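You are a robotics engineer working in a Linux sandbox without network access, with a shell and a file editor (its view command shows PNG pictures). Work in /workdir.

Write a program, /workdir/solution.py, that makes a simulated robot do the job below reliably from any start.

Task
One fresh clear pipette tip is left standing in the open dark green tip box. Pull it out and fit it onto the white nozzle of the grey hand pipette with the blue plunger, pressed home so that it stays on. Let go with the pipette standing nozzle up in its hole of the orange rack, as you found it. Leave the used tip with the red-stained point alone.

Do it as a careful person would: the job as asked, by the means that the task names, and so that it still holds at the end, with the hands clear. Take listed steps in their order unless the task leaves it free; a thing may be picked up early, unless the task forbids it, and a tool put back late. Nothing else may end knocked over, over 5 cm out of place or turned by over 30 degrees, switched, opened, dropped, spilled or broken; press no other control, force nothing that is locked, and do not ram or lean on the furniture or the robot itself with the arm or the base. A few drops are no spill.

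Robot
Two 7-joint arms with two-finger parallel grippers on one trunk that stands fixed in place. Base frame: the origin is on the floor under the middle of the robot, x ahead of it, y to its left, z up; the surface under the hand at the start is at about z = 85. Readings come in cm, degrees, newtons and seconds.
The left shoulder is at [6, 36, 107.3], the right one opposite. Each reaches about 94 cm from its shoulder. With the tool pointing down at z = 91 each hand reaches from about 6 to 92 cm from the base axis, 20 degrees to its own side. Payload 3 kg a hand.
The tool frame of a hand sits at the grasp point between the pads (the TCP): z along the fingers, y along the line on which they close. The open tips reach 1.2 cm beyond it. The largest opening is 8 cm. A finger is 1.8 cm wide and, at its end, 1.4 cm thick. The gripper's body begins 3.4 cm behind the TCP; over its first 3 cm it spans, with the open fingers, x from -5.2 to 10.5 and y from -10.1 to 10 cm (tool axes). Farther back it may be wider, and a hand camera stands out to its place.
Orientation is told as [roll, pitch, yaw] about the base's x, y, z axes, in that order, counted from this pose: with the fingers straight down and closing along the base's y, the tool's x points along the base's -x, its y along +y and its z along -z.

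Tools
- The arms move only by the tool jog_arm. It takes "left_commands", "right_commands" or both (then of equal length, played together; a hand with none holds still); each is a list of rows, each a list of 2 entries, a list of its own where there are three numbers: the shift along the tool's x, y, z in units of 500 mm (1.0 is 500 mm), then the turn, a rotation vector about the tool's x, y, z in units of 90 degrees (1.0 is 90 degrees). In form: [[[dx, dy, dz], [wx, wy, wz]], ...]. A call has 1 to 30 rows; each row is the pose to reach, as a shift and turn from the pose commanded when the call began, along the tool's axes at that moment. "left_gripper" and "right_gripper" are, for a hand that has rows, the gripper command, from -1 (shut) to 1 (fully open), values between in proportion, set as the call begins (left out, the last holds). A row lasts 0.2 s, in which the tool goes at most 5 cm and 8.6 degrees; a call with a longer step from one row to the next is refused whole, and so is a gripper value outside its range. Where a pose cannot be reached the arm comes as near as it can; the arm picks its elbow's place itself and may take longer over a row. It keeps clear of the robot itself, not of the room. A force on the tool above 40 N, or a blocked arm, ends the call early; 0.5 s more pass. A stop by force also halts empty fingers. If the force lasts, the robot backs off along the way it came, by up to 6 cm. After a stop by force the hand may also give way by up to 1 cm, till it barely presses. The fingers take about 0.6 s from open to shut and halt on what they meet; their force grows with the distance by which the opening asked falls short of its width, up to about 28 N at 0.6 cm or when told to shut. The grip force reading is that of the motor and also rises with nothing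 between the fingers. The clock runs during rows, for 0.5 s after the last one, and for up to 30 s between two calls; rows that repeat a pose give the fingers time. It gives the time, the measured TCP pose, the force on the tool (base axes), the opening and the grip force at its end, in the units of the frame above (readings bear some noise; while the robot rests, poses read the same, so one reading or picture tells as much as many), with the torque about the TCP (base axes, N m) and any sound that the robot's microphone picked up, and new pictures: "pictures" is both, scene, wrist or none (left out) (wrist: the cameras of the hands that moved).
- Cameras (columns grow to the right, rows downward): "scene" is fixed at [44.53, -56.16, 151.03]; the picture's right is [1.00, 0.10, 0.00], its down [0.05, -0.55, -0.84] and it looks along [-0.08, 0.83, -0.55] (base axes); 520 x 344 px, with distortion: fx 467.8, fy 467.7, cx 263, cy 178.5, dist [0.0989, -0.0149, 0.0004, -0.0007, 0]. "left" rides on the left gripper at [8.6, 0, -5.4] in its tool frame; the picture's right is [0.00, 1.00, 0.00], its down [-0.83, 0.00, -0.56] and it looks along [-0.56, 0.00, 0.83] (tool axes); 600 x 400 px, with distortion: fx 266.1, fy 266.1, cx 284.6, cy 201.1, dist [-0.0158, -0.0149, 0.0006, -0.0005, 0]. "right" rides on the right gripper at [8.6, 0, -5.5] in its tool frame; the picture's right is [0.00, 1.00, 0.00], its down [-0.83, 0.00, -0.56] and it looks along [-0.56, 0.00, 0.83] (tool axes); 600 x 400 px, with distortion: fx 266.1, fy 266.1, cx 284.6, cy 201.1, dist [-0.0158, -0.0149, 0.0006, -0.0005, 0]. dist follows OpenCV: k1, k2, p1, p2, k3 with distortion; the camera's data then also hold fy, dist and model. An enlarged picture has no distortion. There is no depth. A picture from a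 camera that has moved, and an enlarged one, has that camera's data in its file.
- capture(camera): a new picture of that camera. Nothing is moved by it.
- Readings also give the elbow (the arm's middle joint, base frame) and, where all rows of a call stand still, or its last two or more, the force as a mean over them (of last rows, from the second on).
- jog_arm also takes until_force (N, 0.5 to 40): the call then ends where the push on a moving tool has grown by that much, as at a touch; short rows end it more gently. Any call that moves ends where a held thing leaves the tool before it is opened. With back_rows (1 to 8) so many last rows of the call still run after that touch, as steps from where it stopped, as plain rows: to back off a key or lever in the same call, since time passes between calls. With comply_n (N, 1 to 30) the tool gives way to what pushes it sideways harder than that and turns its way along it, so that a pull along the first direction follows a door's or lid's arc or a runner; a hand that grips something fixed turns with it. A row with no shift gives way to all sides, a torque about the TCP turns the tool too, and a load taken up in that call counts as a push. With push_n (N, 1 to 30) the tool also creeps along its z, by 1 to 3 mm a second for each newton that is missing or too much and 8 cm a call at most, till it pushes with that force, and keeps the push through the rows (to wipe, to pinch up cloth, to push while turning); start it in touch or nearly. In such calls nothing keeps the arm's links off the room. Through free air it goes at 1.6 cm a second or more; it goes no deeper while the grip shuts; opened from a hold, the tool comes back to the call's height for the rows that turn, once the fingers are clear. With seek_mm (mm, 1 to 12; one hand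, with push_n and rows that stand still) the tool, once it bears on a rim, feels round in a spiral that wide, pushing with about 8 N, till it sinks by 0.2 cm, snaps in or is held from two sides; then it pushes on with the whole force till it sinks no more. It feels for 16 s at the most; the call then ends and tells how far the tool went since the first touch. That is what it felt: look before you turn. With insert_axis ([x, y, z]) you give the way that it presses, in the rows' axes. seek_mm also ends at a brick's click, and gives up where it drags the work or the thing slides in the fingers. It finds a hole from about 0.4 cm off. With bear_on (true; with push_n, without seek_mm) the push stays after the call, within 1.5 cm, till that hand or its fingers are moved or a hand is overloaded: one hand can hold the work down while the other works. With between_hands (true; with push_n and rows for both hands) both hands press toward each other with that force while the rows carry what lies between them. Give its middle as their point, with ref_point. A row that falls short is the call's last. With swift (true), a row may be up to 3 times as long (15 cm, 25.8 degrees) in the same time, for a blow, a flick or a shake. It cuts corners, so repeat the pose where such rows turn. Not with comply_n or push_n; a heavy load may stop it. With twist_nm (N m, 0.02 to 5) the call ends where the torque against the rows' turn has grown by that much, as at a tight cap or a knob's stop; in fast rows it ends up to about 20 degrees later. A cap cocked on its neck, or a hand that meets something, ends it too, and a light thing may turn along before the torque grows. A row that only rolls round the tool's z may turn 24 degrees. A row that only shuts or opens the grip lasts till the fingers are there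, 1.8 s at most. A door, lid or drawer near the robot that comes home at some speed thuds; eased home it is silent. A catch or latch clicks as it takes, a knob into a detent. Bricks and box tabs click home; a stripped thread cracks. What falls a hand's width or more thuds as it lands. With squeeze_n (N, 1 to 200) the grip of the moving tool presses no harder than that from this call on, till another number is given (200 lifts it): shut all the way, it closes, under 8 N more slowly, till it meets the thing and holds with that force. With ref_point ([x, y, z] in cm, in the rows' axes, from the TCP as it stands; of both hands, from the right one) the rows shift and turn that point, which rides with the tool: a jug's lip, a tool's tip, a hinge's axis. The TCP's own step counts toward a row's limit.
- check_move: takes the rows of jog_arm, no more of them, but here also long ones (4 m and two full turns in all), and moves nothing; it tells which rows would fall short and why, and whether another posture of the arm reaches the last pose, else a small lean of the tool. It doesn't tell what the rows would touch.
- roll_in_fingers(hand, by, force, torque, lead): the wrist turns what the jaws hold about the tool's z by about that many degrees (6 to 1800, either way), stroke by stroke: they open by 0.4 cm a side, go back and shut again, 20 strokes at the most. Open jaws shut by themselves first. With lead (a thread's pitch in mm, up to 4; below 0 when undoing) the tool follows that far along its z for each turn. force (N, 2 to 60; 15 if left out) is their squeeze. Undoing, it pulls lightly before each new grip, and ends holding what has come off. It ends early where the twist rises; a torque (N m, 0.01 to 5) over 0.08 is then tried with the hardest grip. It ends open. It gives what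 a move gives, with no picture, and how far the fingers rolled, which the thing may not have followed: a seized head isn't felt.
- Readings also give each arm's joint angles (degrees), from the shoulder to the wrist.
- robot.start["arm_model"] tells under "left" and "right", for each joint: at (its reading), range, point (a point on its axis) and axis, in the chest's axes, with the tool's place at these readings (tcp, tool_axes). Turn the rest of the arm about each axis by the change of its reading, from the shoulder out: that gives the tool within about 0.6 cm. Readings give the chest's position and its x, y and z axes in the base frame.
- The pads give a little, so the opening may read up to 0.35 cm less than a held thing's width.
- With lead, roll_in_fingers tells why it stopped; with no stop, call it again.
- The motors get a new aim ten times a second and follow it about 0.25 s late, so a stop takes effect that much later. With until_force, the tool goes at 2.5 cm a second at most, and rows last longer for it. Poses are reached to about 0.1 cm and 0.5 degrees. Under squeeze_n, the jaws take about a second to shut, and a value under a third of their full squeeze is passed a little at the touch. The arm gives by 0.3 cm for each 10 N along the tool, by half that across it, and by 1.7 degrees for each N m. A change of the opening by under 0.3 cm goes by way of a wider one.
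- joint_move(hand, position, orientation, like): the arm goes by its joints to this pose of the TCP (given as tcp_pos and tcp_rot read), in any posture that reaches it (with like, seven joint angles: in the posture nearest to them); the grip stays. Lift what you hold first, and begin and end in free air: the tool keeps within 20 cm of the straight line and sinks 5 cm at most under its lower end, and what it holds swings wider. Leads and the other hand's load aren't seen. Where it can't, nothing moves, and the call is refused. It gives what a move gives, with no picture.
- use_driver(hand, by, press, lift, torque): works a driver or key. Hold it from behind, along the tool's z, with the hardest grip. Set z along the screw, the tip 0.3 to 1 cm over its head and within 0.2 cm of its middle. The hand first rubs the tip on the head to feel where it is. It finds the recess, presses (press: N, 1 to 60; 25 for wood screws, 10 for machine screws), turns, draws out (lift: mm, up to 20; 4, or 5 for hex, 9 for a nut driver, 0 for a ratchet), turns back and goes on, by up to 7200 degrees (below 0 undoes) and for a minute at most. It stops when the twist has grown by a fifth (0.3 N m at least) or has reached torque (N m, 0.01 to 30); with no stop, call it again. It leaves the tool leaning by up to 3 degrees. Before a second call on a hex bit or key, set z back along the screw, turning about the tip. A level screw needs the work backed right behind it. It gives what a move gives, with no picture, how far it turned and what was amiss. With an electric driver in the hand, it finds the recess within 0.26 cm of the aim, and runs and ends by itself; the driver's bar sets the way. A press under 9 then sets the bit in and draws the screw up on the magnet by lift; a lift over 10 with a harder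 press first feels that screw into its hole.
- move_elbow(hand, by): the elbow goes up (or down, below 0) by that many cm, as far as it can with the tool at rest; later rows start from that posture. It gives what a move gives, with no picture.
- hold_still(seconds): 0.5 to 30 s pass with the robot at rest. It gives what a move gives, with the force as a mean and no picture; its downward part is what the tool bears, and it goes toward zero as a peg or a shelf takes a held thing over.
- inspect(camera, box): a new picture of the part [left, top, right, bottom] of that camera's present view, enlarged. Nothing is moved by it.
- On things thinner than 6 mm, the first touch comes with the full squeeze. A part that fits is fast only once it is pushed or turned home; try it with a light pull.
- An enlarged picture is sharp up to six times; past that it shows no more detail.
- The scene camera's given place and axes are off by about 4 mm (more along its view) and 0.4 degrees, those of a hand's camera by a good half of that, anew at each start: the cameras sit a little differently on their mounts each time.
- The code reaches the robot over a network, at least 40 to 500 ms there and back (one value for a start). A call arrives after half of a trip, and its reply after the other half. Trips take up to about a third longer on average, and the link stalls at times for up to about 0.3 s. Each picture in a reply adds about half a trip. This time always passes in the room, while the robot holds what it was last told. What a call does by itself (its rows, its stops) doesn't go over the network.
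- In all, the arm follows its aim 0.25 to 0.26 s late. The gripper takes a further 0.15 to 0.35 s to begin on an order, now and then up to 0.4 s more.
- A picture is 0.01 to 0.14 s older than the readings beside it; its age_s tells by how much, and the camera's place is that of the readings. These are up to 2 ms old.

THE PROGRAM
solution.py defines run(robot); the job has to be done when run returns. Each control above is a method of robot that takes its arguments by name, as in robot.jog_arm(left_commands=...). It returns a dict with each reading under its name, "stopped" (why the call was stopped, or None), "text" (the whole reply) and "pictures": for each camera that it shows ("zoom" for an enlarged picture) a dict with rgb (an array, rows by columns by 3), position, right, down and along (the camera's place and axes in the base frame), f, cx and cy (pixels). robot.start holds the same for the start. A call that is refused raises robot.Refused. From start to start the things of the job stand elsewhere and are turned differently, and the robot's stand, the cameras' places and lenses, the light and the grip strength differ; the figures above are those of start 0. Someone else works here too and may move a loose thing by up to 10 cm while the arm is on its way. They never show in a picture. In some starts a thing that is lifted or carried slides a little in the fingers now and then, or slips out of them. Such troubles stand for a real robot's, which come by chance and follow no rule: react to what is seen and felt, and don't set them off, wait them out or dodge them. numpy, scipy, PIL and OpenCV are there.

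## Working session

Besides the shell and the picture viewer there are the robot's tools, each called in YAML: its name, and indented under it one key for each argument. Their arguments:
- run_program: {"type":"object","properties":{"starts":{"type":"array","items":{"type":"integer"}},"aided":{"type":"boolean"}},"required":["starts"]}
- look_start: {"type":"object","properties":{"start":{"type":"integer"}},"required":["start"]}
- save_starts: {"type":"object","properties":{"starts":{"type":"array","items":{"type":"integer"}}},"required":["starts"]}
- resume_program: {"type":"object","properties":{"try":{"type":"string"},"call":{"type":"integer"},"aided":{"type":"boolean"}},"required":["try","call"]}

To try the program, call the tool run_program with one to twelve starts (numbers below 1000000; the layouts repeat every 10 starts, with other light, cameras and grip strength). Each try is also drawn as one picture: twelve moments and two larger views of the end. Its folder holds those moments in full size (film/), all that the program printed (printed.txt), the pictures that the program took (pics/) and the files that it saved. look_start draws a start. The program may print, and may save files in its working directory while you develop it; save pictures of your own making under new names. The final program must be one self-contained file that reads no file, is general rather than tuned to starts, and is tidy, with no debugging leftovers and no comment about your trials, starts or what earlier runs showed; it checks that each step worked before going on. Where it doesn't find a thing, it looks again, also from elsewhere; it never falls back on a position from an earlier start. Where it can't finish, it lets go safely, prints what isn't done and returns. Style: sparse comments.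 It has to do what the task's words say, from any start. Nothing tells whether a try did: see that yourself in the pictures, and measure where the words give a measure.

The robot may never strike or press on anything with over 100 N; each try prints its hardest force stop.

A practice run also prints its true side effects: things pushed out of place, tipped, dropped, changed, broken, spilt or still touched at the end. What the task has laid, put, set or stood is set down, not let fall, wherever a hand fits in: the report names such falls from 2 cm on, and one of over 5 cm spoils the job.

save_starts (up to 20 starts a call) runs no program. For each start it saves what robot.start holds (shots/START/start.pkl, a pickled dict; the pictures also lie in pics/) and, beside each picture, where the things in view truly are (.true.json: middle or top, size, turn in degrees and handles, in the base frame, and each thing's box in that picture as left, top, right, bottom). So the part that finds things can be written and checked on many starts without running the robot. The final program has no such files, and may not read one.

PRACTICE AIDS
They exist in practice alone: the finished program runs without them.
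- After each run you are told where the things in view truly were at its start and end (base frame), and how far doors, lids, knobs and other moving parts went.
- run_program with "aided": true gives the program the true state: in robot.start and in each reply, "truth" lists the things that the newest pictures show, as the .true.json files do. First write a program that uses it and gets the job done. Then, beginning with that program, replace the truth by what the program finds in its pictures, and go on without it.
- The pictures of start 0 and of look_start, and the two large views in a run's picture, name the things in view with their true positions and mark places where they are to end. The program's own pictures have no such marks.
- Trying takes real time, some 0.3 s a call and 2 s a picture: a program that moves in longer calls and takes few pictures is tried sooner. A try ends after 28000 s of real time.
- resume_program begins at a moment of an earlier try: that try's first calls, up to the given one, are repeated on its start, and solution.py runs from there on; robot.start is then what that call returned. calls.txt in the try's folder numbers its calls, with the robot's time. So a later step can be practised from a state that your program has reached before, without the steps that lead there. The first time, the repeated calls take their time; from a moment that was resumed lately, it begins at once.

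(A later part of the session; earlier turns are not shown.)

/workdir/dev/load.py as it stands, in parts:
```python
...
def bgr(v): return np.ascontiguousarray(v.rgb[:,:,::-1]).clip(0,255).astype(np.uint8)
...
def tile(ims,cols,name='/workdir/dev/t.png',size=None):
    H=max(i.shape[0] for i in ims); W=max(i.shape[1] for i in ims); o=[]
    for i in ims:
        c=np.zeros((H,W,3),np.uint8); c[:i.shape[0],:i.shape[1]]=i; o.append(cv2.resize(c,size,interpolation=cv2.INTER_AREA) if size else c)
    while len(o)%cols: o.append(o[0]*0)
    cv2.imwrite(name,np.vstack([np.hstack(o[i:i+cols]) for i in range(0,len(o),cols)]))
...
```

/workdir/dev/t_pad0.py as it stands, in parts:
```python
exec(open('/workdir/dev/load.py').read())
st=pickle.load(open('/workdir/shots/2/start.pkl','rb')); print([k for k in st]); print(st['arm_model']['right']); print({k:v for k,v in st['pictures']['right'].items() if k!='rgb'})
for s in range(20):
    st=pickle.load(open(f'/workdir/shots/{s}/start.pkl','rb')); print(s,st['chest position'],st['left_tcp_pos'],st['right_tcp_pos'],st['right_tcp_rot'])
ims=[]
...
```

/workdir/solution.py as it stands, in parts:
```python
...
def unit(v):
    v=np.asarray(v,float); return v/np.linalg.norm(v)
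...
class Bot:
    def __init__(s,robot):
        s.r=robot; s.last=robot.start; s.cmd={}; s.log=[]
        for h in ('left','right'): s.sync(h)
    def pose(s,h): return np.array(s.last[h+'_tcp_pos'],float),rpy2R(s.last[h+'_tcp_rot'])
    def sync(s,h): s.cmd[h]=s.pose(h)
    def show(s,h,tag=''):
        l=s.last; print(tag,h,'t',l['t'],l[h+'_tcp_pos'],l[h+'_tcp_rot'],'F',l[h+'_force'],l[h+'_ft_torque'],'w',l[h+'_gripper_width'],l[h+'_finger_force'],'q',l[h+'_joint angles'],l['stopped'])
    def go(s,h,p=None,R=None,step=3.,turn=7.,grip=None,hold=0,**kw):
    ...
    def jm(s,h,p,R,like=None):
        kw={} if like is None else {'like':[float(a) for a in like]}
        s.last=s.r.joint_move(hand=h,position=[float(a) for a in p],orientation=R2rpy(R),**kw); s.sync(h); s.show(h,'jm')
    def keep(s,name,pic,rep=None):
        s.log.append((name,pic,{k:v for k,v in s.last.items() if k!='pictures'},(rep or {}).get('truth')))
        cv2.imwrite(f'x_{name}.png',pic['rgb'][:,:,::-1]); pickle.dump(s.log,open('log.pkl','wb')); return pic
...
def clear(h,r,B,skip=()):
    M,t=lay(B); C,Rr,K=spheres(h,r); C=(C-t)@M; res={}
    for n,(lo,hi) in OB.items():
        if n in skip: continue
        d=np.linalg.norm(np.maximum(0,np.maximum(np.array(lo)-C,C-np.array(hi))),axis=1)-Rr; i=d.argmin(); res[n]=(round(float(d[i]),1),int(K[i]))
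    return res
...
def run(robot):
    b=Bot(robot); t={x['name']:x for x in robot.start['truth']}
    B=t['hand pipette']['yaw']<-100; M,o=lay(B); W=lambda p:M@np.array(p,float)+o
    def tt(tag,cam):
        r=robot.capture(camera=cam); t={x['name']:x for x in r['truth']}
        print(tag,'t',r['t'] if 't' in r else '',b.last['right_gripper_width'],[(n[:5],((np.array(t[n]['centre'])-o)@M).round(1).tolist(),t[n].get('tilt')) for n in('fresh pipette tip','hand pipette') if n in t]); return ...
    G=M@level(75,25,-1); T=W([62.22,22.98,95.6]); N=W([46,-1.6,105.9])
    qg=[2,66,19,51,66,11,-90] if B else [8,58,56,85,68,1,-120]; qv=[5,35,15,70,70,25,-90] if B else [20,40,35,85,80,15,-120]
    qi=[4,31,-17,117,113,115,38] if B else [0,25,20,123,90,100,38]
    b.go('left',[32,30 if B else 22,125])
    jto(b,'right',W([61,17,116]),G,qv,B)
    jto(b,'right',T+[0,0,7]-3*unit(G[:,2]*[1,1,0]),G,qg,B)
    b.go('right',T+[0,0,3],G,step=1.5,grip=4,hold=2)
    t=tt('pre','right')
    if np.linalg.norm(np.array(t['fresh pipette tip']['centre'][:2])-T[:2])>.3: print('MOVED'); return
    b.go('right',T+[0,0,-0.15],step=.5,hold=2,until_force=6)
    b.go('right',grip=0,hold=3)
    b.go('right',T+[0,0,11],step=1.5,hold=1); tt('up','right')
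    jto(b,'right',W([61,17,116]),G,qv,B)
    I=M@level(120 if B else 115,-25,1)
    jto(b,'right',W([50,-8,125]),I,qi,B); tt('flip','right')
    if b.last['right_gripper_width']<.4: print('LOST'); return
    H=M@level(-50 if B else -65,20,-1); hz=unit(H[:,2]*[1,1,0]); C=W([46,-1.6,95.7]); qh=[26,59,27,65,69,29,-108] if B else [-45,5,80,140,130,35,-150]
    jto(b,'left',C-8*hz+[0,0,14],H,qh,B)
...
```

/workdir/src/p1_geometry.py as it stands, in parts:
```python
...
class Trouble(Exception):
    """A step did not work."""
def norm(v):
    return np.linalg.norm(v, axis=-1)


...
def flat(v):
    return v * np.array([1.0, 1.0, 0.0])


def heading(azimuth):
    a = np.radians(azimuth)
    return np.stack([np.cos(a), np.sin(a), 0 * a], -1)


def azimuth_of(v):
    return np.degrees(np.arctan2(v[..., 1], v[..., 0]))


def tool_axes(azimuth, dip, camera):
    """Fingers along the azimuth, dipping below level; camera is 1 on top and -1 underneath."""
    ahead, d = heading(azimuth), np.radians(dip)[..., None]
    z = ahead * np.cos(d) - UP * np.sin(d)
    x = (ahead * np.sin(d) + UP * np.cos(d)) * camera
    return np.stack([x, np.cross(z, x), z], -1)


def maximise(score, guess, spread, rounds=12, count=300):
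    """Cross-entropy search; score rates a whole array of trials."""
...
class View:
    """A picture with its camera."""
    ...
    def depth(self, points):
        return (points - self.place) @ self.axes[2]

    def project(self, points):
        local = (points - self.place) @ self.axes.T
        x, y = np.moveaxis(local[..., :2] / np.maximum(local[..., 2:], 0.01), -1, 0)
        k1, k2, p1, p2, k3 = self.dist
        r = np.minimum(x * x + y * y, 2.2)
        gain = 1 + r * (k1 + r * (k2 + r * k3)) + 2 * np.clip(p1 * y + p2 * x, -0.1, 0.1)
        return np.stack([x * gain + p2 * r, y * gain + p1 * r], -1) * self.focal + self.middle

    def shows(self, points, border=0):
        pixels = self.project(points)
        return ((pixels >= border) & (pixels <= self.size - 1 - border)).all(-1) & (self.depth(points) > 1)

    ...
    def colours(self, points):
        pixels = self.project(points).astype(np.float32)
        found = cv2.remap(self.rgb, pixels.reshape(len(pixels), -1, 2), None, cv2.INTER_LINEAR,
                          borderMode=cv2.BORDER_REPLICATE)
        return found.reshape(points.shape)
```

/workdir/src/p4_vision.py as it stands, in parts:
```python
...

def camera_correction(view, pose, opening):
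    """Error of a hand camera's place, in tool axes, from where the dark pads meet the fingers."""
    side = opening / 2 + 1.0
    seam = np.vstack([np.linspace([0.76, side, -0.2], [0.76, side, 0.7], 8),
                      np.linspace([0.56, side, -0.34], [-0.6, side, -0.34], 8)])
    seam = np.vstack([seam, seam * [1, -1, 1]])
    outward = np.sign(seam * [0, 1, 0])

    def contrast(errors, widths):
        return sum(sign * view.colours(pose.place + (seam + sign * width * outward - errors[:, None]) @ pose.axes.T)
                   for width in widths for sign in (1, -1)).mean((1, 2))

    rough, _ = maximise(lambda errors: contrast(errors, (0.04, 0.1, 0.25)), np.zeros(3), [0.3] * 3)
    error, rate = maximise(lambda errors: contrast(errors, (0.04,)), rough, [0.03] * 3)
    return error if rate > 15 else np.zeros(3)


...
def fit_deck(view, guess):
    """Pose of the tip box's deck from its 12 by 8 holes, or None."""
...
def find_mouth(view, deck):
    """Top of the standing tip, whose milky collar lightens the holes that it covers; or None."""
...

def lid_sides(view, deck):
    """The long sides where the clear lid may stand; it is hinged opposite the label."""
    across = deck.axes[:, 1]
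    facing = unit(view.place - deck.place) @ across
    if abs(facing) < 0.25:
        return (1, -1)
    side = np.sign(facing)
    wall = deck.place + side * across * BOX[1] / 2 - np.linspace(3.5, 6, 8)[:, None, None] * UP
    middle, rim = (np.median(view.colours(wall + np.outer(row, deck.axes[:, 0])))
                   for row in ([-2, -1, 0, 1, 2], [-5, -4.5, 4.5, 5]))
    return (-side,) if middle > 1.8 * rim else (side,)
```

```bash
cd /workdir; cat > src/p2_arm.py <<'EOF'
# Modified Denavit-Hartenberg rows (a, d, alpha), ending at the TCP.
LINKS = [(0, 0, 0), (0, 0, -90), (0, 31.6, 90), (8.25, 0, 90), (-8.25, 38.4, -90), (0, 0, 90), (8.8, 20.7, 90)]
LOW = np.array([-115, -97, -160, 28, -162, -31, -207.0])
HIGH = np.array([115, 97, 160, 162, 162, 150, 117.0])
RELAXED = np.array([0, 0, 0, 100, 0, 80, -45.0])

# Spheres (link, x, y, z, radius) that cover the right arm; the left one is its mirror image.
BODY = np.array(
    [(2, 0, 0, -22, 6), (2, 0, 0, -10, 6), (2, 0, 0, -6, 5.5), (2, 8, 6, 0, 5.5), (2, 8, 2, 0, 5.5),
     (3, 0, 0, 2, 5.5), (3, 0, 0, 6, 5.5), (3, -8, 9.5, 0, 5.8), (3, -8, 6, 0, 5.5),
     (4, 0, 4.5, 0, 5), (4, 0, 8.2, 0, 5), (4, 0, 0, -22, 5.6), (4, 0, 0, -26, 5.6), (4, 0, 4.5, -18, 4.5),
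     (4, 0, 7.6, -13, 3.2), (4, 0, 8.2, -9.5, 3.2), (4, 0, 8.8, -6, 3.4),
     (5, 0, 0, 0.5, 5), (5, 4.4, 0, 0.5, 5), (5, 8.8, 4, 0, 4.6), (5, 8.8, 0, 0, 4.6), (5, 8.8, -3, 0, 4.6),
     (6, 0, 0, -13.7, 4.6), (6, 0, -6.2, -12.3, 3),
     (6, 8.9, 0, -5.8, 2.2), (6, 5, 0, -7.5, 1.5), (6, -3.8, 0, -5.5, 2)]
    + [(6, 0, y, z, r) for y in (-6, -3, 0, 3, 6) for z, r in ((-8.8, 3), (-5.6, 2.3))]
    + [(6, 0, y, z, 1.7) for y in (-8.6, 8.6) for z in (-4.9, -7.3, -9.7)])


class Arm:
    """One arm: its readings, its moves, its camera and a model of its shape."""

    def __init__(self, robot, name, readings):
        self.robot, self.name, self.readings = robot, name, readings
        self.side = side = 1 if name == "right" else -1
        self.signs = np.array([side, 1, side, -1, side, -1, side])
        self.shoulder = np.add(readings["chest position"], readings["arm_model"][name]["point"][0])
        self.load = np.zeros((0, 3))
        self.trail = []
        self.correction = camera_correction(View(readings["pictures"][name]), self.pose, self.opening)

    def reading(self, key):
        return np.array(self.readings[f"{self.name}_{key}"], float)

    @property
    def pose(self):
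        turn = Rotation.from_euler("xyz", self.reading("tcp_rot"), degrees=True)
        return Pose(self.reading("tcp_pos"), turn.as_matrix() @ FINGERS_DOWN)

    @property
    def posture(self):
        return self.reading("joint angles")

    @property
    def opening(self):
        return float(self.reading("gripper_width"))

    def frames(self, postures):
        """For each link its x, y and z axes and its origin, as rows."""
        angles = np.radians(postures * self.signs + [0, 0, 0, 0, 0, 180, 180])
        x, y, z, origin = (np.broadcast_to(v, (*angles.shape[:-1], 3)) for v in (*np.eye(3), self.shoulder))
        frames = []
        for (a, d, alpha), angle in zip(LINKS, np.moveaxis(angles, -1, 0)[..., None]):
            if alpha:
                y, z = np.sign(alpha) * z, -np.sign(alpha) * y
            origin = origin + a * x + d * z
            x, y = np.cos(angle) * x + np.sin(angle) * y, np.cos(angle) * y - np.sin(angle) * x
            frames.append(np.stack([x, y, z, origin], -2))
        return np.stack(frames, -3)

    def solve(self, pose, postures, rounds):
        """The postures for a pose that lie nearest to the given ones, and by how much they miss it."""
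        for _ in range(rounds):
            frames = self.frames(postures)
            tool, axes = frames[..., 6, :, :], frames[..., 2, :]
            turn = np.cross(tool[..., :3, :], np.swapaxes(pose.axes, -1, -2)).sum(-2) / 2
            error = np.concatenate([pose.place - tool[..., 3, :], 30 * turn], -1)
            rates = np.concatenate([np.cross(axes, tool[..., 3:, :] - frames[..., 3, :]), 30 * axes], -1)
            step = (rates @ np.linalg.solve(np.swapaxes(rates, -1, -2) @ rates + np.eye(6), error[..., None]))[..., 0]
            postures = np.clip(postures + np.degrees(step) / np.maximum(1, 2 * norm(step))[..., None], LOW, HIGH)
        askew = abs(tool[..., :3, :] - np.swapaxes(pose.axes, -1, -2)).max((-1, -2))
        return postures, norm(error) + askew

    def spheres(self, postures, fingers=True):
        body = BODY.copy()
        body[np.arange(len(body)), 2 + body[:, 0].astype(int) % 2] *= self.side
        if fingers:
            half = self.opening / 2
            body = np.vstack([body, *[[(6, 0, s * (half + 0.7), 0.3, 1.2), (6, 0, s * (half + 1.6), -2, 1.4)]
                                      for s in (1, -1)], *[(6, *point, 0.8) for point in self.load]])
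        frames = self.frames(postures)
        centres = [np.insert(body[body[:, 0] == link, 1:4], 3, 1, axis=1) @ frames[..., link, :, :]
                   for link in range(7)]
        return np.concatenate(centres, -2), body[:, 4]

    def call(self, control, **arguments):
        try:
            reply = getattr(self.robot, control)(**arguments)
        except self.robot.Refused as refusal:
            raise Trouble(f"a call for the {self.name} arm was refused: {refusal}") from None
        self.readings.update(reply)
        if reply.get("stopped") and "until_force" not in arguments:
            raise Trouble(f"the {self.name} arm was stopped: {reply['stopped']}")
        return reply

    def shift(self, by, turn=(0, 0, 0), step=2.5, opening=None, rest=1, **options):
        """Shift the commanded pose, in base axes, and turn it, in tool axes."""
        by, turn = np.asarray(by, float) @ self.pose.axes, np.asarray(turn, float)
        count = int(np.clip(np.ceil(max(norm(by) / step, norm(turn) / 6)), 1, 30 - rest))
        parts = np.minimum(np.arange(1, count + rest + 1) / count, 1)
        options[f"{self.name}_commands"] = [[(k * by / 50).tolist(), (k * turn / 90).tolist()] for k in parts]
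        if opening is not None:
            options[f"{self.name}_gripper"] = opening / 4 - 1
        return self.call("jog_arm", **options)

    def move(self, goal, **options):
        place, axes = self.pose
        turn = Rotation.from_matrix(axes.T @ goal.axes).as_rotvec(degrees=True)
        return self.shift(goal.place - place, turn, **options)

    def settle(self, goal, **options):
        for _ in range(3):
            self.move(goal, **options)
            if norm(goal.place - self.pose.place) < 0.04:
                break

    def grip(self, opening):
        self.shift(np.zeros(3), opening=opening, rest=3)

    def swing(self, goal):
        start = self.posture
        for posture in np.linspace(start, goal, int(abs(goal - start).max() / 40) + 2)[1:]:
            tool = self.frames(posture)[6]
            with warnings.catch_warnings():
                warnings.simplefilter("ignore")
                angles = Rotation.from_matrix(tool[:3].T @ FINGERS_DOWN).as_euler("xyz", degrees=True)
            self.call("joint_move", hand=self.name, position=tool[3].tolist(), orientation=angles.tolist(),
                      like=posture.tolist())

    def retreat(self):
        """Go back through the poses left on the trail."""
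        while self.trail:
            self.move(self.trail.pop(), step=1.2)

    def look(self):
        picture = self.call("capture", camera=self.name)["pictures"][self.name]
        return View(picture, self.pose.axes @ self.correction)

    def zoom(self, view, point, height):
        """An enlarged part of the present view that is this many cm high at the point."""
        size = np.array([1.5, 1]) * np.clip(height * view.focal[0] / view.depth(point), 66, view.size[1])
        corner = np.clip(view.project(point) - size / 2, 0, view.size - size)
        reply = self.call("inspect", camera=self.name, box=[int(v) for v in (*corner, *(corner + size))])
        return View(reply["pictures"]["zoom"], self.pose.axes @ self.correction)


EOF
cat > src/p3_room.py <<'EOF'
AZIMUTHS = np.arange(-180, 180, 4.0)
BLOCKED = 1000.0


class Room:
    """Distances to whatever stands on the bench, and moves planned to keep them."""

    CELL = 0.6

    def __init__(self, points, bench):
        self.corner = np.array([0, -105, bench])
        shape = (np.array([135, 210, 40]) / self.CELL).astype(int)
        cells = np.rint((points - self.corner) / self.CELL).astype(int)
        cells = cells[((cells >= 0) & (cells < shape))[:, :2].all(1)]
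        tops = np.zeros(shape[:2], int)
        np.maximum.at(tops, (cells[:, 0], cells[:, 1]), cells[:, 2])
        tops[tops * self.CELL > 25] = shape[2]  # tall things may go on beyond the pictures
        self.distance = ndimage.distance_transform_edt(np.arange(shape[2]) > tops[..., None]) * self.CELL

    def gaps(self, arm, postures, fingers=True, other=None):
        centres, radii = arm.spheres(postures, fingers)
        cells = np.moveaxis((centres - self.corner) / self.CELL, -1, 0)
        gaps = ndimage.map_coordinates(self.distance, cells, order=1, mode="nearest")
        if other:
            places, sizes = other.spheres(other.posture)
            apart, nearest = cKDTree(places).query(centres, distance_upper_bound=20)
            gaps = np.minimum(gaps, apart - np.append(sizes, 0)[nearest])
        return gaps - radii

    def rate(self, arm, way, azimuths=AZIMUTHS, margin=0.3):
        """For each azimuth, the cost of a way out from a working pose, and the best posture at its far end."""
        poses = way(azimuths[:, None])
        seeds = RELAXED + rng.uniform(-1, 1, (len(azimuths), 24, 7)) * [70, 70, 110, 50, 150, 70, 150]
        for spread in (20, 10, 5, 0):
            postures = seeds = arm.solve(poses[0], seeds, 30 if spread == 20 else 8)[0]
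            costs = np.square((seeds - RELAXED) / 170).sum(-1)
            for pose in poses:
                postures, miss = arm.solve(pose, postures, 6)
                gaps = self.gaps(arm, postures, fingers=False) - margin
                slack = np.minimum(postures - LOW, HIGH - postures)
                costs += 2 * np.exp(-np.maximum(gaps, 0) / 1.2).sum(-1) + 2 * np.exp(-slack / 6).sum(-1)
                costs += BLOCKED * ((miss > 0.2) | (gaps.min(-1) < 0))
            order = costs.argsort(1)[..., None]
            seeds = np.tile(np.take_along_axis(seeds, order[:, :6], 1), (1, 4, 1))
            seeds[:, 6:] += rng.normal(0, spread, seeds[:, 6:].shape)
        return costs.min(1), np.take_along_axis(postures, order[:, :1], 1)[:, 0]

    def travel(self, arm, goal, other):
        """Take the arm to a posture, by way of two others that keep it clear."""
        straight = np.linspace(arm.posture, goal, 4)
        count = int(norm(goal - arm.posture) / 8) + 12
        blend = np.maximum(0, 1 - abs(np.linspace(0, 3, count)[:, None] - np.arange(4)))

        def corners(detours):
            both, apart = detours[..., :7], detours[..., 7:]
            return straight + np.stack([0 * both, both + apart, both - apart, 0 * both], -2)

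        def ease(detours):
            postures = blend @ corners(detours)
            gaps = self.gaps(arm, postures, other=other).min(-1)
            slack = np.minimum(postures - LOW, HIGH - postures).min(-1)
            risk = 1 + 30 * np.exp(-gaps / 1.5) + 3 * np.exp(-slack / 3)
            return -(risk * norm(np.gradient(postures, axis=1))).sum(1)

        needed = min(1.5, self.gaps(arm, straight[[0, 3]], other=other).min() - 0.3)
        for spread in (20, 45):
            route = corners(maximise(ease, np.zeros(14), [spread] * 7 + [spread / 3] * 7, 6, 150)[0])
            if self.gaps(arm, np.linspace(route[:-1], route[1:], 50), other=other).min() > needed:
                for posture in route[1:]:
                    arm.swing(posture)
                return
        raise Trouble(f"the {arm.name} arm has no free way")


def stereo(views):
    """Points of the scene with their colours, from the last view and others shifted sideways from it."""
    main, size = views[-1], tuple(views[-1].size)
    details = []
    for view in views:
        light = cv2.GaussianBlur(np.sqrt(view.rgb + 4), (0, 0), 0.7)
        details.append(cv2.undistort(np.tanh(2 * (light - cv2.GaussianBlur(light, (0, 0), 1.6))),
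                                     view.matrix, view.dist))
    nearness = np.linspace(0, 1 / 14, 170)
    unproject = np.linalg.inv(main.matrix)
    costs = np.empty((len(nearness), size[1], size[0]), np.float32)
    for cost, near in zip(costs, nearness):
        errors = []
        for view, detail in zip(views[:-1], details):
            plane = view.axes @ (main.axes.T + near * np.outer(main.place - view.place, UP))
            moved = cv2.warpPerspective(detail, view.matrix @ plane @ unproject, size,
                                        flags=cv2.INTER_LINEAR | cv2.WARP_INVERSE_MAP)
            errors.append(cv2.blur(cv2.transform(cv2.absdiff(moved, details[-1]), np.ones((1, 3))), (5, 5)))
        cost[:] = sum(errors) / len(errors)
    level = costs.argmin(0).clip(1, len(nearness) - 2)
    before, best, after = (np.take_along_axis(costs, level[None] + k, 0)[0] for k in (-1, 0, 1))
    for k in range(-4, 5):
        np.put_along_axis(costs, (level[None] + k).clip(0, len(nearness) - 1), 9, 0)
    edge = abs(details[-1]).sum(2)
    sure = (best < 0.72 * costs.min(0)) & (best < 0.62 * cv2.blur(edge, (5, 5))) & (edge > 0.25) & (level > 16)
    level = (level + 0.5 * (before - after) / np.maximum(before + after - 2 * best, 1e-6))[sure]
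    rows, columns = np.nonzero(sure)
    rays = np.c_[columns, rows, np.ones(len(rows))] @ unproject.T @ main.axes
    cloud = np.c_[main.place + rays / (level[:, None] * nearness[1]),
                  cv2.undistort(main.rgb, main.matrix, main.dist)[sure]]
    matches = np.c_[columns, rows, 3 * level]
    return cloud[cKDTree(matches).query_ball_point(matches, 8, return_length=True) > 20]


EOF
cat > src/p5_vision2.py <<'EOF'
# Outlines as (distance from the free end, radius).
PIPETTE = np.array([(0, 0.285), (0.6, 0.335), (0.65, 0.365), (5.2, 0.48), (8.6, 0.8), (8.8, 1.03), (15, 1.03)])
PIPETTE_HEIGHT = 20.9


def bench_height(cloud):
    counts, edges = np.histogram(cloud[:, 2], np.arange(80, 90, 0.2))
    return edges[ndimage.gaussian_filter1d(counts, 1.5).argmax()] + 0.1


def clusters(points, radius, least):
    """Middles of the groups of points, as seen from above; the largest comes first."""
    while len(points) >= least:
        tree = cKDTree(flat(points))
        densest = points[tree.query_ball_point(flat(points), radius, return_length=True).argmax()]
        apart = norm(flat(points - densest))
        if (apart < radius).sum() < least:
            return
        yield np.median(points[apart < radius], 0)
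        points = points[apart > 1.5 * radius]


def box_guesses(cloud, bench):
    height, (red, green, blue) = cloud[:, 2] - bench, cloud[:, 3:].T
    walls = (height > 1) & (height < BOX[2]) & (green > 1.2 * red) & (green > 0.9 * blue) & (green < 110)
    return [flat(middle) + (bench + BOX[2]) * UP for middle in clusters(cloud[walls, :3], 9, 10)][:3]


def pipette_guess(cloud, bench):
    """Top of what stands tall out of the orange rack, or None."""
    height, (red, green, blue) = cloud[:, 2] - bench, cloud[:, 3:].T
    rack = cloud[(abs(height - 5.5) < 1) & (blue < 0.4 * red) & (green > 0.55 * red) & (green < 0.9 * red)]
    tall = cloud[(height > 11) & (height < PIPETTE_HEIGHT + 1), :3]
    tall = tall[cKDTree(rack[:, :2]).query_ball_point(tall[:, :2], 4, return_length=True) > 15]
    return next((flat(middle) + (bench + PIPETTE_HEIGHT) * UP for middle in clusters(tall, 1.5, 12)), None)


def box_shape(deck, sides):
    """Points on top of the box and of its open lid."""
    along, across = np.mgrid[-BOX[0] / 2:BOX[0] / 2:40j, -BOX[1] / 2:12.4:60j].reshape(2, -1)
    height = np.clip(2.75 * (across - 5), 0, 8)
    return np.vstack([deck.place + np.c_[along, side * across, height] @ deck.axes.T for side in sides])


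def contrast(view, points, outward, width):
    step = view.colours(points + width * outward) - view.colours(points - width * outward)
    return np.log1p(norm(step) / 10)


def flank_contrast(view, ends, axes, outline, stretch, width):
    """How well both flanks of a round body show, for trial ends and axes."""
    along = np.linspace(*stretch, 24)[:, None]
    centres = ends[:, None] + along * axes[..., None, :]
    side = unit(np.cross(axes, ends - view.place))[:, None]
    left, right = (contrast(view, centres + sign * np.interp(along, *outline.T) * side, side, width)
                   for sign in (1, -1))
    return np.sqrt(left.mean(1) * right.mean(1))


def end_contrast(view, ends, axes, radius, width):
    """How well the arc that closes the outline of a round body shows."""
    sight = ends - view.place
    side = unit(np.cross(axes, sight))
    bulge = np.cross(side, axes) * np.sign((axes * sight).sum(1, keepdims=True))
    outward = heading(np.linspace(35, 145, 16))[:, :2] @ np.stack([side, bulge], 1)
    return contrast(view, ends[:, None] + radius * outward, axes[..., None, :], width).mean(1)


def fit_pipette(views, guess):
    """Top of the upright pipette, near the guess, and how well it shows."""
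    def rate(shifts, widths):
        return np.mean([flank_contrast(view, guess + flat(shifts), -UP, PIPETTE, (2, 14.5), width)
                        for view in views for width in widths], 0)

    rough, _ = maximise(lambda shifts: rate(shifts, (0.1, 0.25)), np.zeros(3), [0.7, 0.7, 0])
    shift, quality = maximise(lambda shifts: rate(shifts, (0.08,)), rough, [0.1, 0.1, 0])
    return guess + shift, quality


def fit_nozzle(views, guess, spread):
    """Middle of the nozzle's end face, and how well it shows."""
    def rate(ends, widths):
        return np.mean([flank_contrast(view, ends, -UP, PIPETTE, (0.05, 1.5), width)
                        + end_contrast(view, ends, -UP, PIPETTE[0, 1], width)
                        for view in views for width in widths], 0) / 2

    rough, _ = maximise(lambda ends: rate(ends, (0.04, 0.12)), guess, spread, count=500)
    return maximise(lambda ends: rate(ends, (0.02,)), rough, [0.04] * 3)


EOF
cat > src/p6_job.py <<'EOF'
HOLD_DEPTH, HOLD_DIP, LIFT = 10.2, 20, 0.5
Step = namedtuple("Step", "arm poses posture")


def way(place, dip, camera, stops):
    """Poses by azimuth, from a working place outward; a stop is (back, up, added dip)."""
    return lambda azimuth: [Pose(place - back * heading(azimuth) + up * UP, tool_axes(azimuth, dip + more, camera))
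                            for back, up, more in stops]


def ring(pose):
    """The pose, and five round it in the plane of the camera's picture."""
    plane = np.array([[0, 1, 0], [0.83, 0, 0.56]]) @ np.swapaxes(pose.axes, -1, -2)
    return [pose] + [Pose(pose.place + radius * heading(angle)[:2] @ plane, pose.axes)
                     for angle, radius in ((0, 6.5), (65, 4.5), (150, 6), (210, 4), (295, 5))]


class Job:
    def __init__(self, robot):
        readings = dict(robot.start)
        self.arms = [Arm(robot, name, readings) for name in ("right", "left")]
        self.room = self.taking = self.fitting = self.holding = None

    def other(self, arm):
        return self.arms[arm is self.arms[0]]

    def travel(self, step):
        self.room.travel(step.arm, step.posture, self.other(step.arm))

    def scan(self, arm, pose):
        views = []
        for stop in reversed(ring(pose)):
            arm.move(stop, step=3.5, rest=2)
            views.append(arm.look())
        cloud = stereo(views)
        for each in self.arms:
            cloud = cloud[norm(flat(cloud[:, :3] - each.shoulder)) > 18]
            for centre, radius in zip(*each.spheres(each.posture)):
                cloud = cloud[norm(cloud[:, :3] - centre) > radius + 3]
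        return cloud, views[-1]

    def find_box(self, looks, guesses):
        for guess in guesses:
            for arm, view in looks:
                if view.shows(guess, 15):
                    close = arm.zoom(view, guess - 2 * UP, 20)
                    deck = fit_deck(close, guess)
                    if deck:
                        return deck, lid_sides(close, deck), find_mouth(close, deck)
        return None

    def survey(self, attempt):
        homes = {}
        for arm in self.arms:
            inward = arm.side * (18, 40, 0)[attempt % 3]
            homes[arm] = Pose(arm.shoulder + 27 * heading(inward / 2) + 24 * UP, tool_axes(inward, 70, -1))
            arm.move(homes[arm])
        scans = {arm: self.scan(arm, homes[arm]) for arm in self.arms}
        cloud = np.vstack([cloud for cloud, _ in scans.values()])
        bench = bench_height(cloud)
        self.room = Room(cloud[:, :3], bench)
        box = self.find_box([(arm, view) for arm, (_, view) in scans.items()], box_guesses(cloud, bench))
        nozzle = pipette_guess(cloud, bench)
        if box is None or nozzle is None:
            raise Trouble("the tip box was not seen" if box is None else "the pipette was not seen")

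        overlook = way(flat(box[0].place + nozzle) / 2 + bench * UP, 84, -1, [(18, 42, 0)])
        azimuths = AZIMUTHS[::4]
        rated = {arm: self.room.rate(arm, lambda a: ring(overlook(a)[0])[::-1], azimuths, 4) for arm in self.arms}
        arm = min(self.arms, key=lambda each: rated[each][0].min())
        costs, postures = rated[arm]
        if costs.min() < BLOCKED:
            self.room.travel(arm, postures[costs.argmin()], self.other(arm))
            near, view = self.scan(arm, overlook(azimuths[costs.argmin()])[0])
            cloud = np.vstack([near, cloud[cKDTree(near[:, :3]).query(cloud[:, :3], distance_upper_bound=2)[0] > 2]])
            box = self.find_box([(arm, view)], [box[0].place]) or box
            nozzle = pipette_guess(cloud, bench)
        self.deck, sides, self.mouth = box
        self.nozzle, self.bench = nozzle, bench
        points = cloud[:, :3]
        known = (abs((points - self.deck.place) @ self.deck.axes) < BOX / 2 + 1)[:, :2].all(1)
        known |= norm(flat(points - nozzle)) < 1.8
        self.room = Room(np.vstack([points[~known], box_shape(self.deck, sides), nozzle]), bench)


def run(robot):
    Job(robot).survey(0)
EOF
cat > dev/dbg.py <<'EOF'


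import pickle, time, traceback
np.set_printoptions(precision=2, suppress=True, linewidth=200)
LOG = []; OUT = open('notes.txt', 'w')
def note(*a):
    print(*a, file=OUT); OUT.flush()
def plain(x):
    if isinstance(x, View): return ('view', dict(rgb=x.rgb.astype(np.uint8), position=x.place, right=x.axes[0], down=x.axes[1], along=x.axes[2], f=x.focal[0], fy=x.focal[1], cx=x.middle[0], cy=x.middle[1], dist=x.dist))
    if isinstance(x, Pose): return ('pose', x.place, x.axes)
    if isinstance(x, (list, tuple)): return [plain(y) for y in x]
    if isinstance(x, (Arm, Room, Job)) or callable(x): return getattr(x, 'name', None)
    if isinstance(x, np.ndarray) and x.size > 1000: return x.astype(np.float32)
    return x
def brief(x):
    if isinstance(x, View): return 'view'
    if isinstance(x, Pose): return f'P{x.place}az{azimuth_of(x.axes[:,2] if abs(x.axes[2,2])<.999 else x.axes[:,0]):.0f}'
    if isinstance(x, (list, tuple)): return '(' + ' '.join(brief(y) for y in x) + ')'
    if isinstance(x, np.ndarray) and x.size > 9: return str(x.shape)
    if isinstance(x, float): return f'{x:.2f}'
    return str(plain(x))
def spy(name, f):
    def g(*a, **k):
        t = time.process_time()
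        try: r = f(*a, **k)
        except Exception as e:
            LOG.append((name, plain(a), None)); note('!', name, brief(a), repr(e)); raise
        LOG.append((name, plain(a), plain(r))); note('*', name, brief(a), '->', brief(r), f'{time.process_time()-t:.1f}s'); return r
    return g
for n in list(globals()):
    if n.startswith(('fit_', 'find_')) or n in ('stereo', 'camera_correction', 'lid_sides', 'bench_height', 'box_guesses', 'pipette_guess'): globals()[n] = spy(n, globals()[n])
for n in ('__init__', 'travel'): setattr(Room, n, spy('room' + n, getattr(Room, n)))
class Proxy:
    def __init__(s, r): s.r = r; s.start = r.start; s.Refused = r.Refused; s.n = 0
    def __getattr__(s, name):
        def g(**k):
            r = getattr(s.r, name)(**k); s.n += 1
            h = k.get('hand') or ('left' if 'left_commands' in k else 'right')
            if name in ('capture', 'inspect'):
                t = [(x['name'][:5], x.get('centre'), x.get('tilt')) for x in r.get('truth', []) if x['name'] in ('fresh pipette tip', 'hand pipette')]
                if t and name == 'capture': note('   truth', t)
            else:
                note(s.n, r['t'], name[:5], h, r[h + '_tcp_pos'], 'F', r[h + '_force'], 'w', r[h + '_gripper_width'], np.round(r[h + '_joint angles']).astype(int).tolist(), ('off %.0f' % abs(np.subtract(k['like'], r[h + '_joint angles'])).max()) if 'like' in k else '', r['stopped'] or '', *[l for l in r['text'].split('\n') if 'heard' in l])
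            return r
        return g
plain_run = run
def run(robot):
    try: plain_run(Proxy(robot))
    except Exception: print(traceback.format_exc()[-600:])
    finally: pickle.dump(LOG, open('log.pkl', 'wb'))
EOF
cat > dev/build.sh <<'EOF'
#!/bin/bash
cd /workdir; cat src/p*.py > solution.py; for f in "$@"; do cat dev/$f >> solution.py; done; python -m py_compile solution.py
EOF
cat >> dev/load.py <<'EOF'
def revive(x):
    if isinstance(x,tuple) and x[0]=='view': return View(x[1])
    if isinstance(x,tuple) and x[0]=='pose': return Pose(x[1],x[2])
    if isinstance(x,list): return [revive(y) for y in x]
    return x
def calls(run,name): return [(revive(a),revive(r)) for n,a,r in pickle.load(open(f'/workdir/runs/{run}/log.pkl','rb')) if n==name]
def topdown(s,X,z0=82,span=30):
    B=bench(s,X[:,:3]); B=B[np.argsort(B[:,2])]
    im=np.zeros((400,600,3),np.uint8); col=cv2.applyColorMap(((B[:,2]-z0)/span*255).clip(0,255).astype(np.uint8)[:,None],cv2.COLORMAP_JET)[:,0]; col[B[:,2]>110]=255
    u=((B[:,1]+75)*4).astype(int); v=((B[:,0]-0)*4).astype(int); k=(u>=0)&(u<600)&(v>=0)&(v<400); im[v[k],u[k]]=col[k]; return im
EOF
bash dev/build.sh dbg.py
```

```text
(no output)
```

run_program:
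  starts: [3,5,7,8]
  aided: true

```text
start 3: the program ran to its end; ended at 32 s after 27 calls; force stops 0; side effects: none; picture: runs/011_start3/film.png
truly, at the start (base frame, cm): hand pipette middle [46.0, -1.6, 96.7], turned -90.0 degrees; glass vial middle [67.0, -18.0, 94.3], turned -62.0 degrees; glass vial middle [67.0, -19.7, 94.3], turned -75.0 degrees; glass vial middle [67.0, -16.4, 94.3], turned -99.0 degrees; glass vial middle [67.0, -21.3, 94.3], turned -88.0 degrees; glass vial middle [67.0, -14.8, 94.3], turned -86.0 degrees; glass vial middle [67.0, -13.2, 94.3], turned -73.0 degrees; glass vial middle [67.0, -24.5, 94.3], turned -64.0 degrees; glass vial middle [69.1, -18.0, 94.3], turned -109.0 degrees; glass vial middle [69.1, -19.7, 94.3], turned -72.0 degrees; glass vial middle [69.1, -16.4, 94.3], turned -96.0 degrees; glass vial middle [69.1, -21.3, 94.3], turned -85.0 degrees; glass vial middle [69.1, -14.8, 94.3], turned -83.0 degrees; glass vial middle [67.0, -11.6, 94.3], turned -110.0 degrees; glass vial middle [67.0, -26.1, 94.3], turned -77.0 degrees; glass vial middle [69.1, -13.2, 94.3], turned -70.0 degrees
truly, at the end (base frame, cm): hand pipette middle [46.0, -1.6, 96.7], turned -90.0 degrees
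truly, parts that move: tip box lid turns from 0 (shut) to 115 (open) degrees: 110 at the start, 110 to 110 on the way, 110 at the end

start 5: the program ran to its end; ended at 37 s after 27 calls; force stops 0; side effects: none; picture: runs/011_start5/film.png
truly, at the start (base frame, cm): hand pipette middle [66.8, -26.6, 96.7], turned -135.0 degrees; glass vial middle [67.7, -55.3, 94.3], turned -133.0 degrees; tube rack middle [60.8, -32.5, 87.7], turned -135.0 degrees; glass vial middle [68.9, -54.2, 94.3], turned -120.0 degrees; glass vial middle [66.6, -56.5, 94.3], turned -146.0 degrees; glass vial middle [65.4, -57.6, 94.3], turned -109.0 degrees; glass vial middle [64.3, -58.8, 94.3], turned -122.0 degrees; glass vial middle [71.5, -54.5, 94.3], turned -154.0 degrees; sample pot cap middle [54.7, -61.1, 90.1], turned -135.0 degrees; glass vial middle [71.8, -57.1, 94.3], turned -114.0 degrees; vial rack middle [71.8, -55.6, 93.0], turned -135.0 degrees; used pipette tip middle [57.3, -51.2, 85.3], turned 155.0 degrees
truly, at the end (base frame, cm): hand pipette middle [66.8, -26.6, 96.7], turned -135.0 degrees

start 7: the program ran to its end; ended at 39 s after 27 calls; force stops 0; side effects: none; picture: runs/011_start7/film.png
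truly, at the start (base frame, cm): hand pipette middle [46.0, -1.6, 96.7], turned -90.0 degrees; glass vial middle [67.0, -13.2, 94.3], turned -73.0 degrees; glass vial middle [67.0, -14.8, 94.3], turned -86.0 degrees; glass vial middle [67.0, -11.5, 94.3], turned -110.0 degrees; glass vial middle [67.0, -19.6, 94.3], turned -75.0 degrees; glass vial middle [69.1, -13.2, 94.3], turned -70.0 degrees; glass vial middle [69.1, -14.8, 94.3], turned -83.0 degrees; glass vial middle [69.1, -16.4, 94.3], turned -96.0 degrees; glass vial middle [67.0, -21.3, 94.3], turned -88.0 degrees; glass vial middle [69.1, -18.0, 94.3], turned -109.0 degrees; glass vial middle [69.1, -19.6, 94.3], turned -72.0 degrees; glass vial middle [71.1, -13.2, 94.3], turned -67.0 degrees; glass vial middle [71.1, -14.8, 94.3], turned -80.0 degrees; glass vial middle [71.1, -11.5, 94.3], turned -104.0 degrees; glass vial middle [71.1, -16.4, 94.3], turned -93.0 degrees; glass vial middle [67.0, -24.5, 94.3], turned -64.0 degrees
truly, at the end (base frame, cm): hand pipette middle [46.0, -1.6, 96.7], turned -90.0 degrees

start 8: the program ran to its end; ended at 36 s after 27 calls; force stops 0; side effects: none; picture: runs/011_start8/film.png
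truly, at the start (base frame, cm): hand pipette middle [66.8, -26.6, 96.7], turned -135.0 degrees; tube rack middle [60.8, -32.5, 87.7], turned -135.0 degrees; glass vial middle [66.6, -56.5, 94.3], turned -146.0 degrees; glass vial middle [65.4, -57.6, 94.3], turned -109.0 degrees
truly, at the end (base frame, cm): hand pipette middle [66.8, -26.6, 96.7], turned -135.0 degrees
```

```bash
cd /workdir; grep -v truth runs/011_start5/notes.txt | cut -c1-220; grep -h "find_mouth\|pipette_guess\|box_guess\|bench" runs/011_start{3,7,8}/notes.txt | cut -c1-200; cat > dev/t_map.py <<'EOF'
exec(open('/workdir/dev/load.py').read())
ims=[]
for run in sys.argv[1:]:
    s=int(run.split('start')[1]); C=calls(run,'stereo')
    for (a,X) in C[:3]:
        v=a[0][-1]; im=bgr(v); u=v.project(X[:,:3]).round().astype(int).clip(0,v.size-1)
        im[u[:,1],u[:,0]]=cv2.applyColorMap(((X[:,2]-82)/30*255).clip(0,255).astype(np.uint8)[:,None],cv2.COLORMAP_JET)[:,0]; ims.append(im)
    R=calls(run,'room__init__'); ims+=[topdown(s,R[0][0][1]),topdown(s,C[2][1]),topdown(s,R[1][0][1])]
tile(ims,3)
EOF
python dev/t_map.py 011_start3 011_start5
```

```text
* camera_correction (view P[ 50.41 -37.69 127.31]az180 8.02) -> [ 0.08 -0.46  0.08] 0.1s
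* camera_correction (view P[ 48.08   6.55 130.03]az180 7.97) -> [ 0.08 -0.03 -0.35] 0.1s
1 2.6 jog_a right [32.61, -31.79, 131.28] F [-0.7, 0.0, 0.3] w 8.02 [8, -60, -1, 136, 3, 85, -10]  
2 5.9 jog_a left [32.63, 31.74, 131.4] F [0.4, -0.3, 1.1] w 7.97 [25, -61, -8, 135, -7, 86, 1]  
3 7.5 jog_a right [34.54, -29.01, 135.07] F [0.2, 0.2, 0.2] w 8.02 [9, -54, 2, 127, 4, 87, -8]  
5 9.3 jog_a right [35.02, -34.64, 132.95] F [0.2, -0.6, -0.2] w 8.02 [8, -56, -4, 131, 1, 85, -14]  
7 11.2 jog_a right [32.61, -37.28, 128.78] F [-0.4, 0.4, 0.0] w 8.02 [6, -63, -7, 140, -1, 84, -16]  
9 13.2 jog_a right [29.84, -30.78, 128.19] F [0.5, 0.3, 1.0] w 8.02 [8, -67, 1, 143, 4, 85, -9]  
11 15.1 jog_a right [30.66, -25.53, 131.09] F [-0.2, 0.4, 0.6] w 8.02 [9, -62, 7, 136, 8, 85, -4]  
13 16.9 jog_a right [32.44, -31.69, 131.26] F [0.4, -0.5, 0.9] w 8.02 [7, -61, 0, 136, 3, 85, -11]  
* stereo ((view view view view view view)) -> (51268, 6) 3.9s
15 22.9 jog_a left [35.77, 33.07, 134.89] F [-0.2, 0.3, -0.2] w 7.97 [25, -54, -10, 127, -8, 87, -2]  
17 24.8 jog_a left [32.69, 28.14, 132.74] F [-0.6, 0.4, 0.9] w 7.97 [25, -58, -4, 132, -5, 86, 4]  
19 26.6 jog_a left [29.56, 27.42, 128.97] F [0.0, -0.1, -0.2] w 7.97 [26, -66, -2, 141, -4, 84, 6]  
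21 28.7 jog_a left [30.95, 34.28, 128.0] F [-0.2, -0.6, 0.1] w 7.97 [23, -68, -10, 142, -10, 85, -1]  
23 30.5 jog_a left [34.7, 37.92, 131.21] F [0.0, -0.2, 0.6] w 7.97 [24, -60, -15, 134, -12, 86, -6]  
25 32.4 jog_a left [32.65, 31.69, 131.28] F [-0.2, 0.2, -0.2] w 7.97 [25, -62, -8, 136, -8, 85, 2]  
* stereo ((view view view view view view)) -> (35103, 6) 3.7s
* bench_height ((86371, 6)) -> 84.90 0.0s
* room__init__ (None (86371, 3) 84.90) -> None 0.5s
* box_guesses ((86371, 6) 84.90) -> ([ 96.37 -19.05  93.9 ] [ 92.15 -65.85  93.9 ] [87.07 -7.71 93.9 ]) 0.0s
* fit_deck (view [ 96.37 -19.05  93.9 ]) -> P[101.2  -18.75  93.59]az45 0.0s
* lid_sides (view P[101.2  -18.75  93.59]az45) -> (-1.00) 0.0s
* find_mouth (view P[101.2  -18.75  93.59]az45) -> [ 95.83 -20.77  95.19] 0.0s
* pipette_guess ((86371, 6) 84.90) -> [ 66.58 -26.55 105.8 ] 0.0s
* room__init__ (None (85948, 3) 84.90) -> None 0.6s
* bench_height ((117401, 6)) -> 84.90 0.0s
* box_guesses ((117401, 6) 84.90) -> ([60.42 30.12 93.9 ] [  93.76 -107.9    93.9 ] [ 91.36 -11.43  93.9 ]) 0.0s
* find_mouth (view P[64.76 28.21 94.07]az90) -> [62.37 22.99 95.67] 0.0s
* pipette_guess ((117401, 6) 84.90) -> [ 45.7   -1.45 105.8 ] 0.0s
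* bench_height ((120755, 6)) -> 85.10 0.0s
* box_guesses ((120755, 6) 85.10) -> ([60.   30.13 94.1 ] [ 91.36 -11.3   94.1 ] [  96.28 -107.47   94.1 ]) 0.0s
* find_mouth (view P[64.46 28.4  93.9 ]az90) -> [62.1  23.17 95.5 ] 0.0s
* pipette_guess ((120755, 6) 85.10) -> [ 45.62  -1.48 106.  ] 0.0s
* bench_height ((86914, 6)) -> 84.90 0.0s
* box_guesses ((86914, 6) 84.90) -> ([ 95.53 -19.18  93.9 ] [ 91.84 -65.6   93.9 ] [134.29 -54.39  93.9 ]) 0.0s
* find_mouth (view P[101.12 -18.72  93.56]az45) -> [ 95.75 -20.73  95.16] 0.0s
* pipette_guess ((86914, 6) 84.90) -> [ 66.55 -26.47 105.8 ] 0.0sTraceback (most recent call last):
  File "/workdir/dev/t_map.py", line 8, in <module>
    R=calls(run,'room__init__'); ims+=[topdown(s,R[0][0][1]),topdown(s,C[2][1]),topdown(s,R[1][0][1])]
                                                                       ~^^^
IndexError: list index out of range
```

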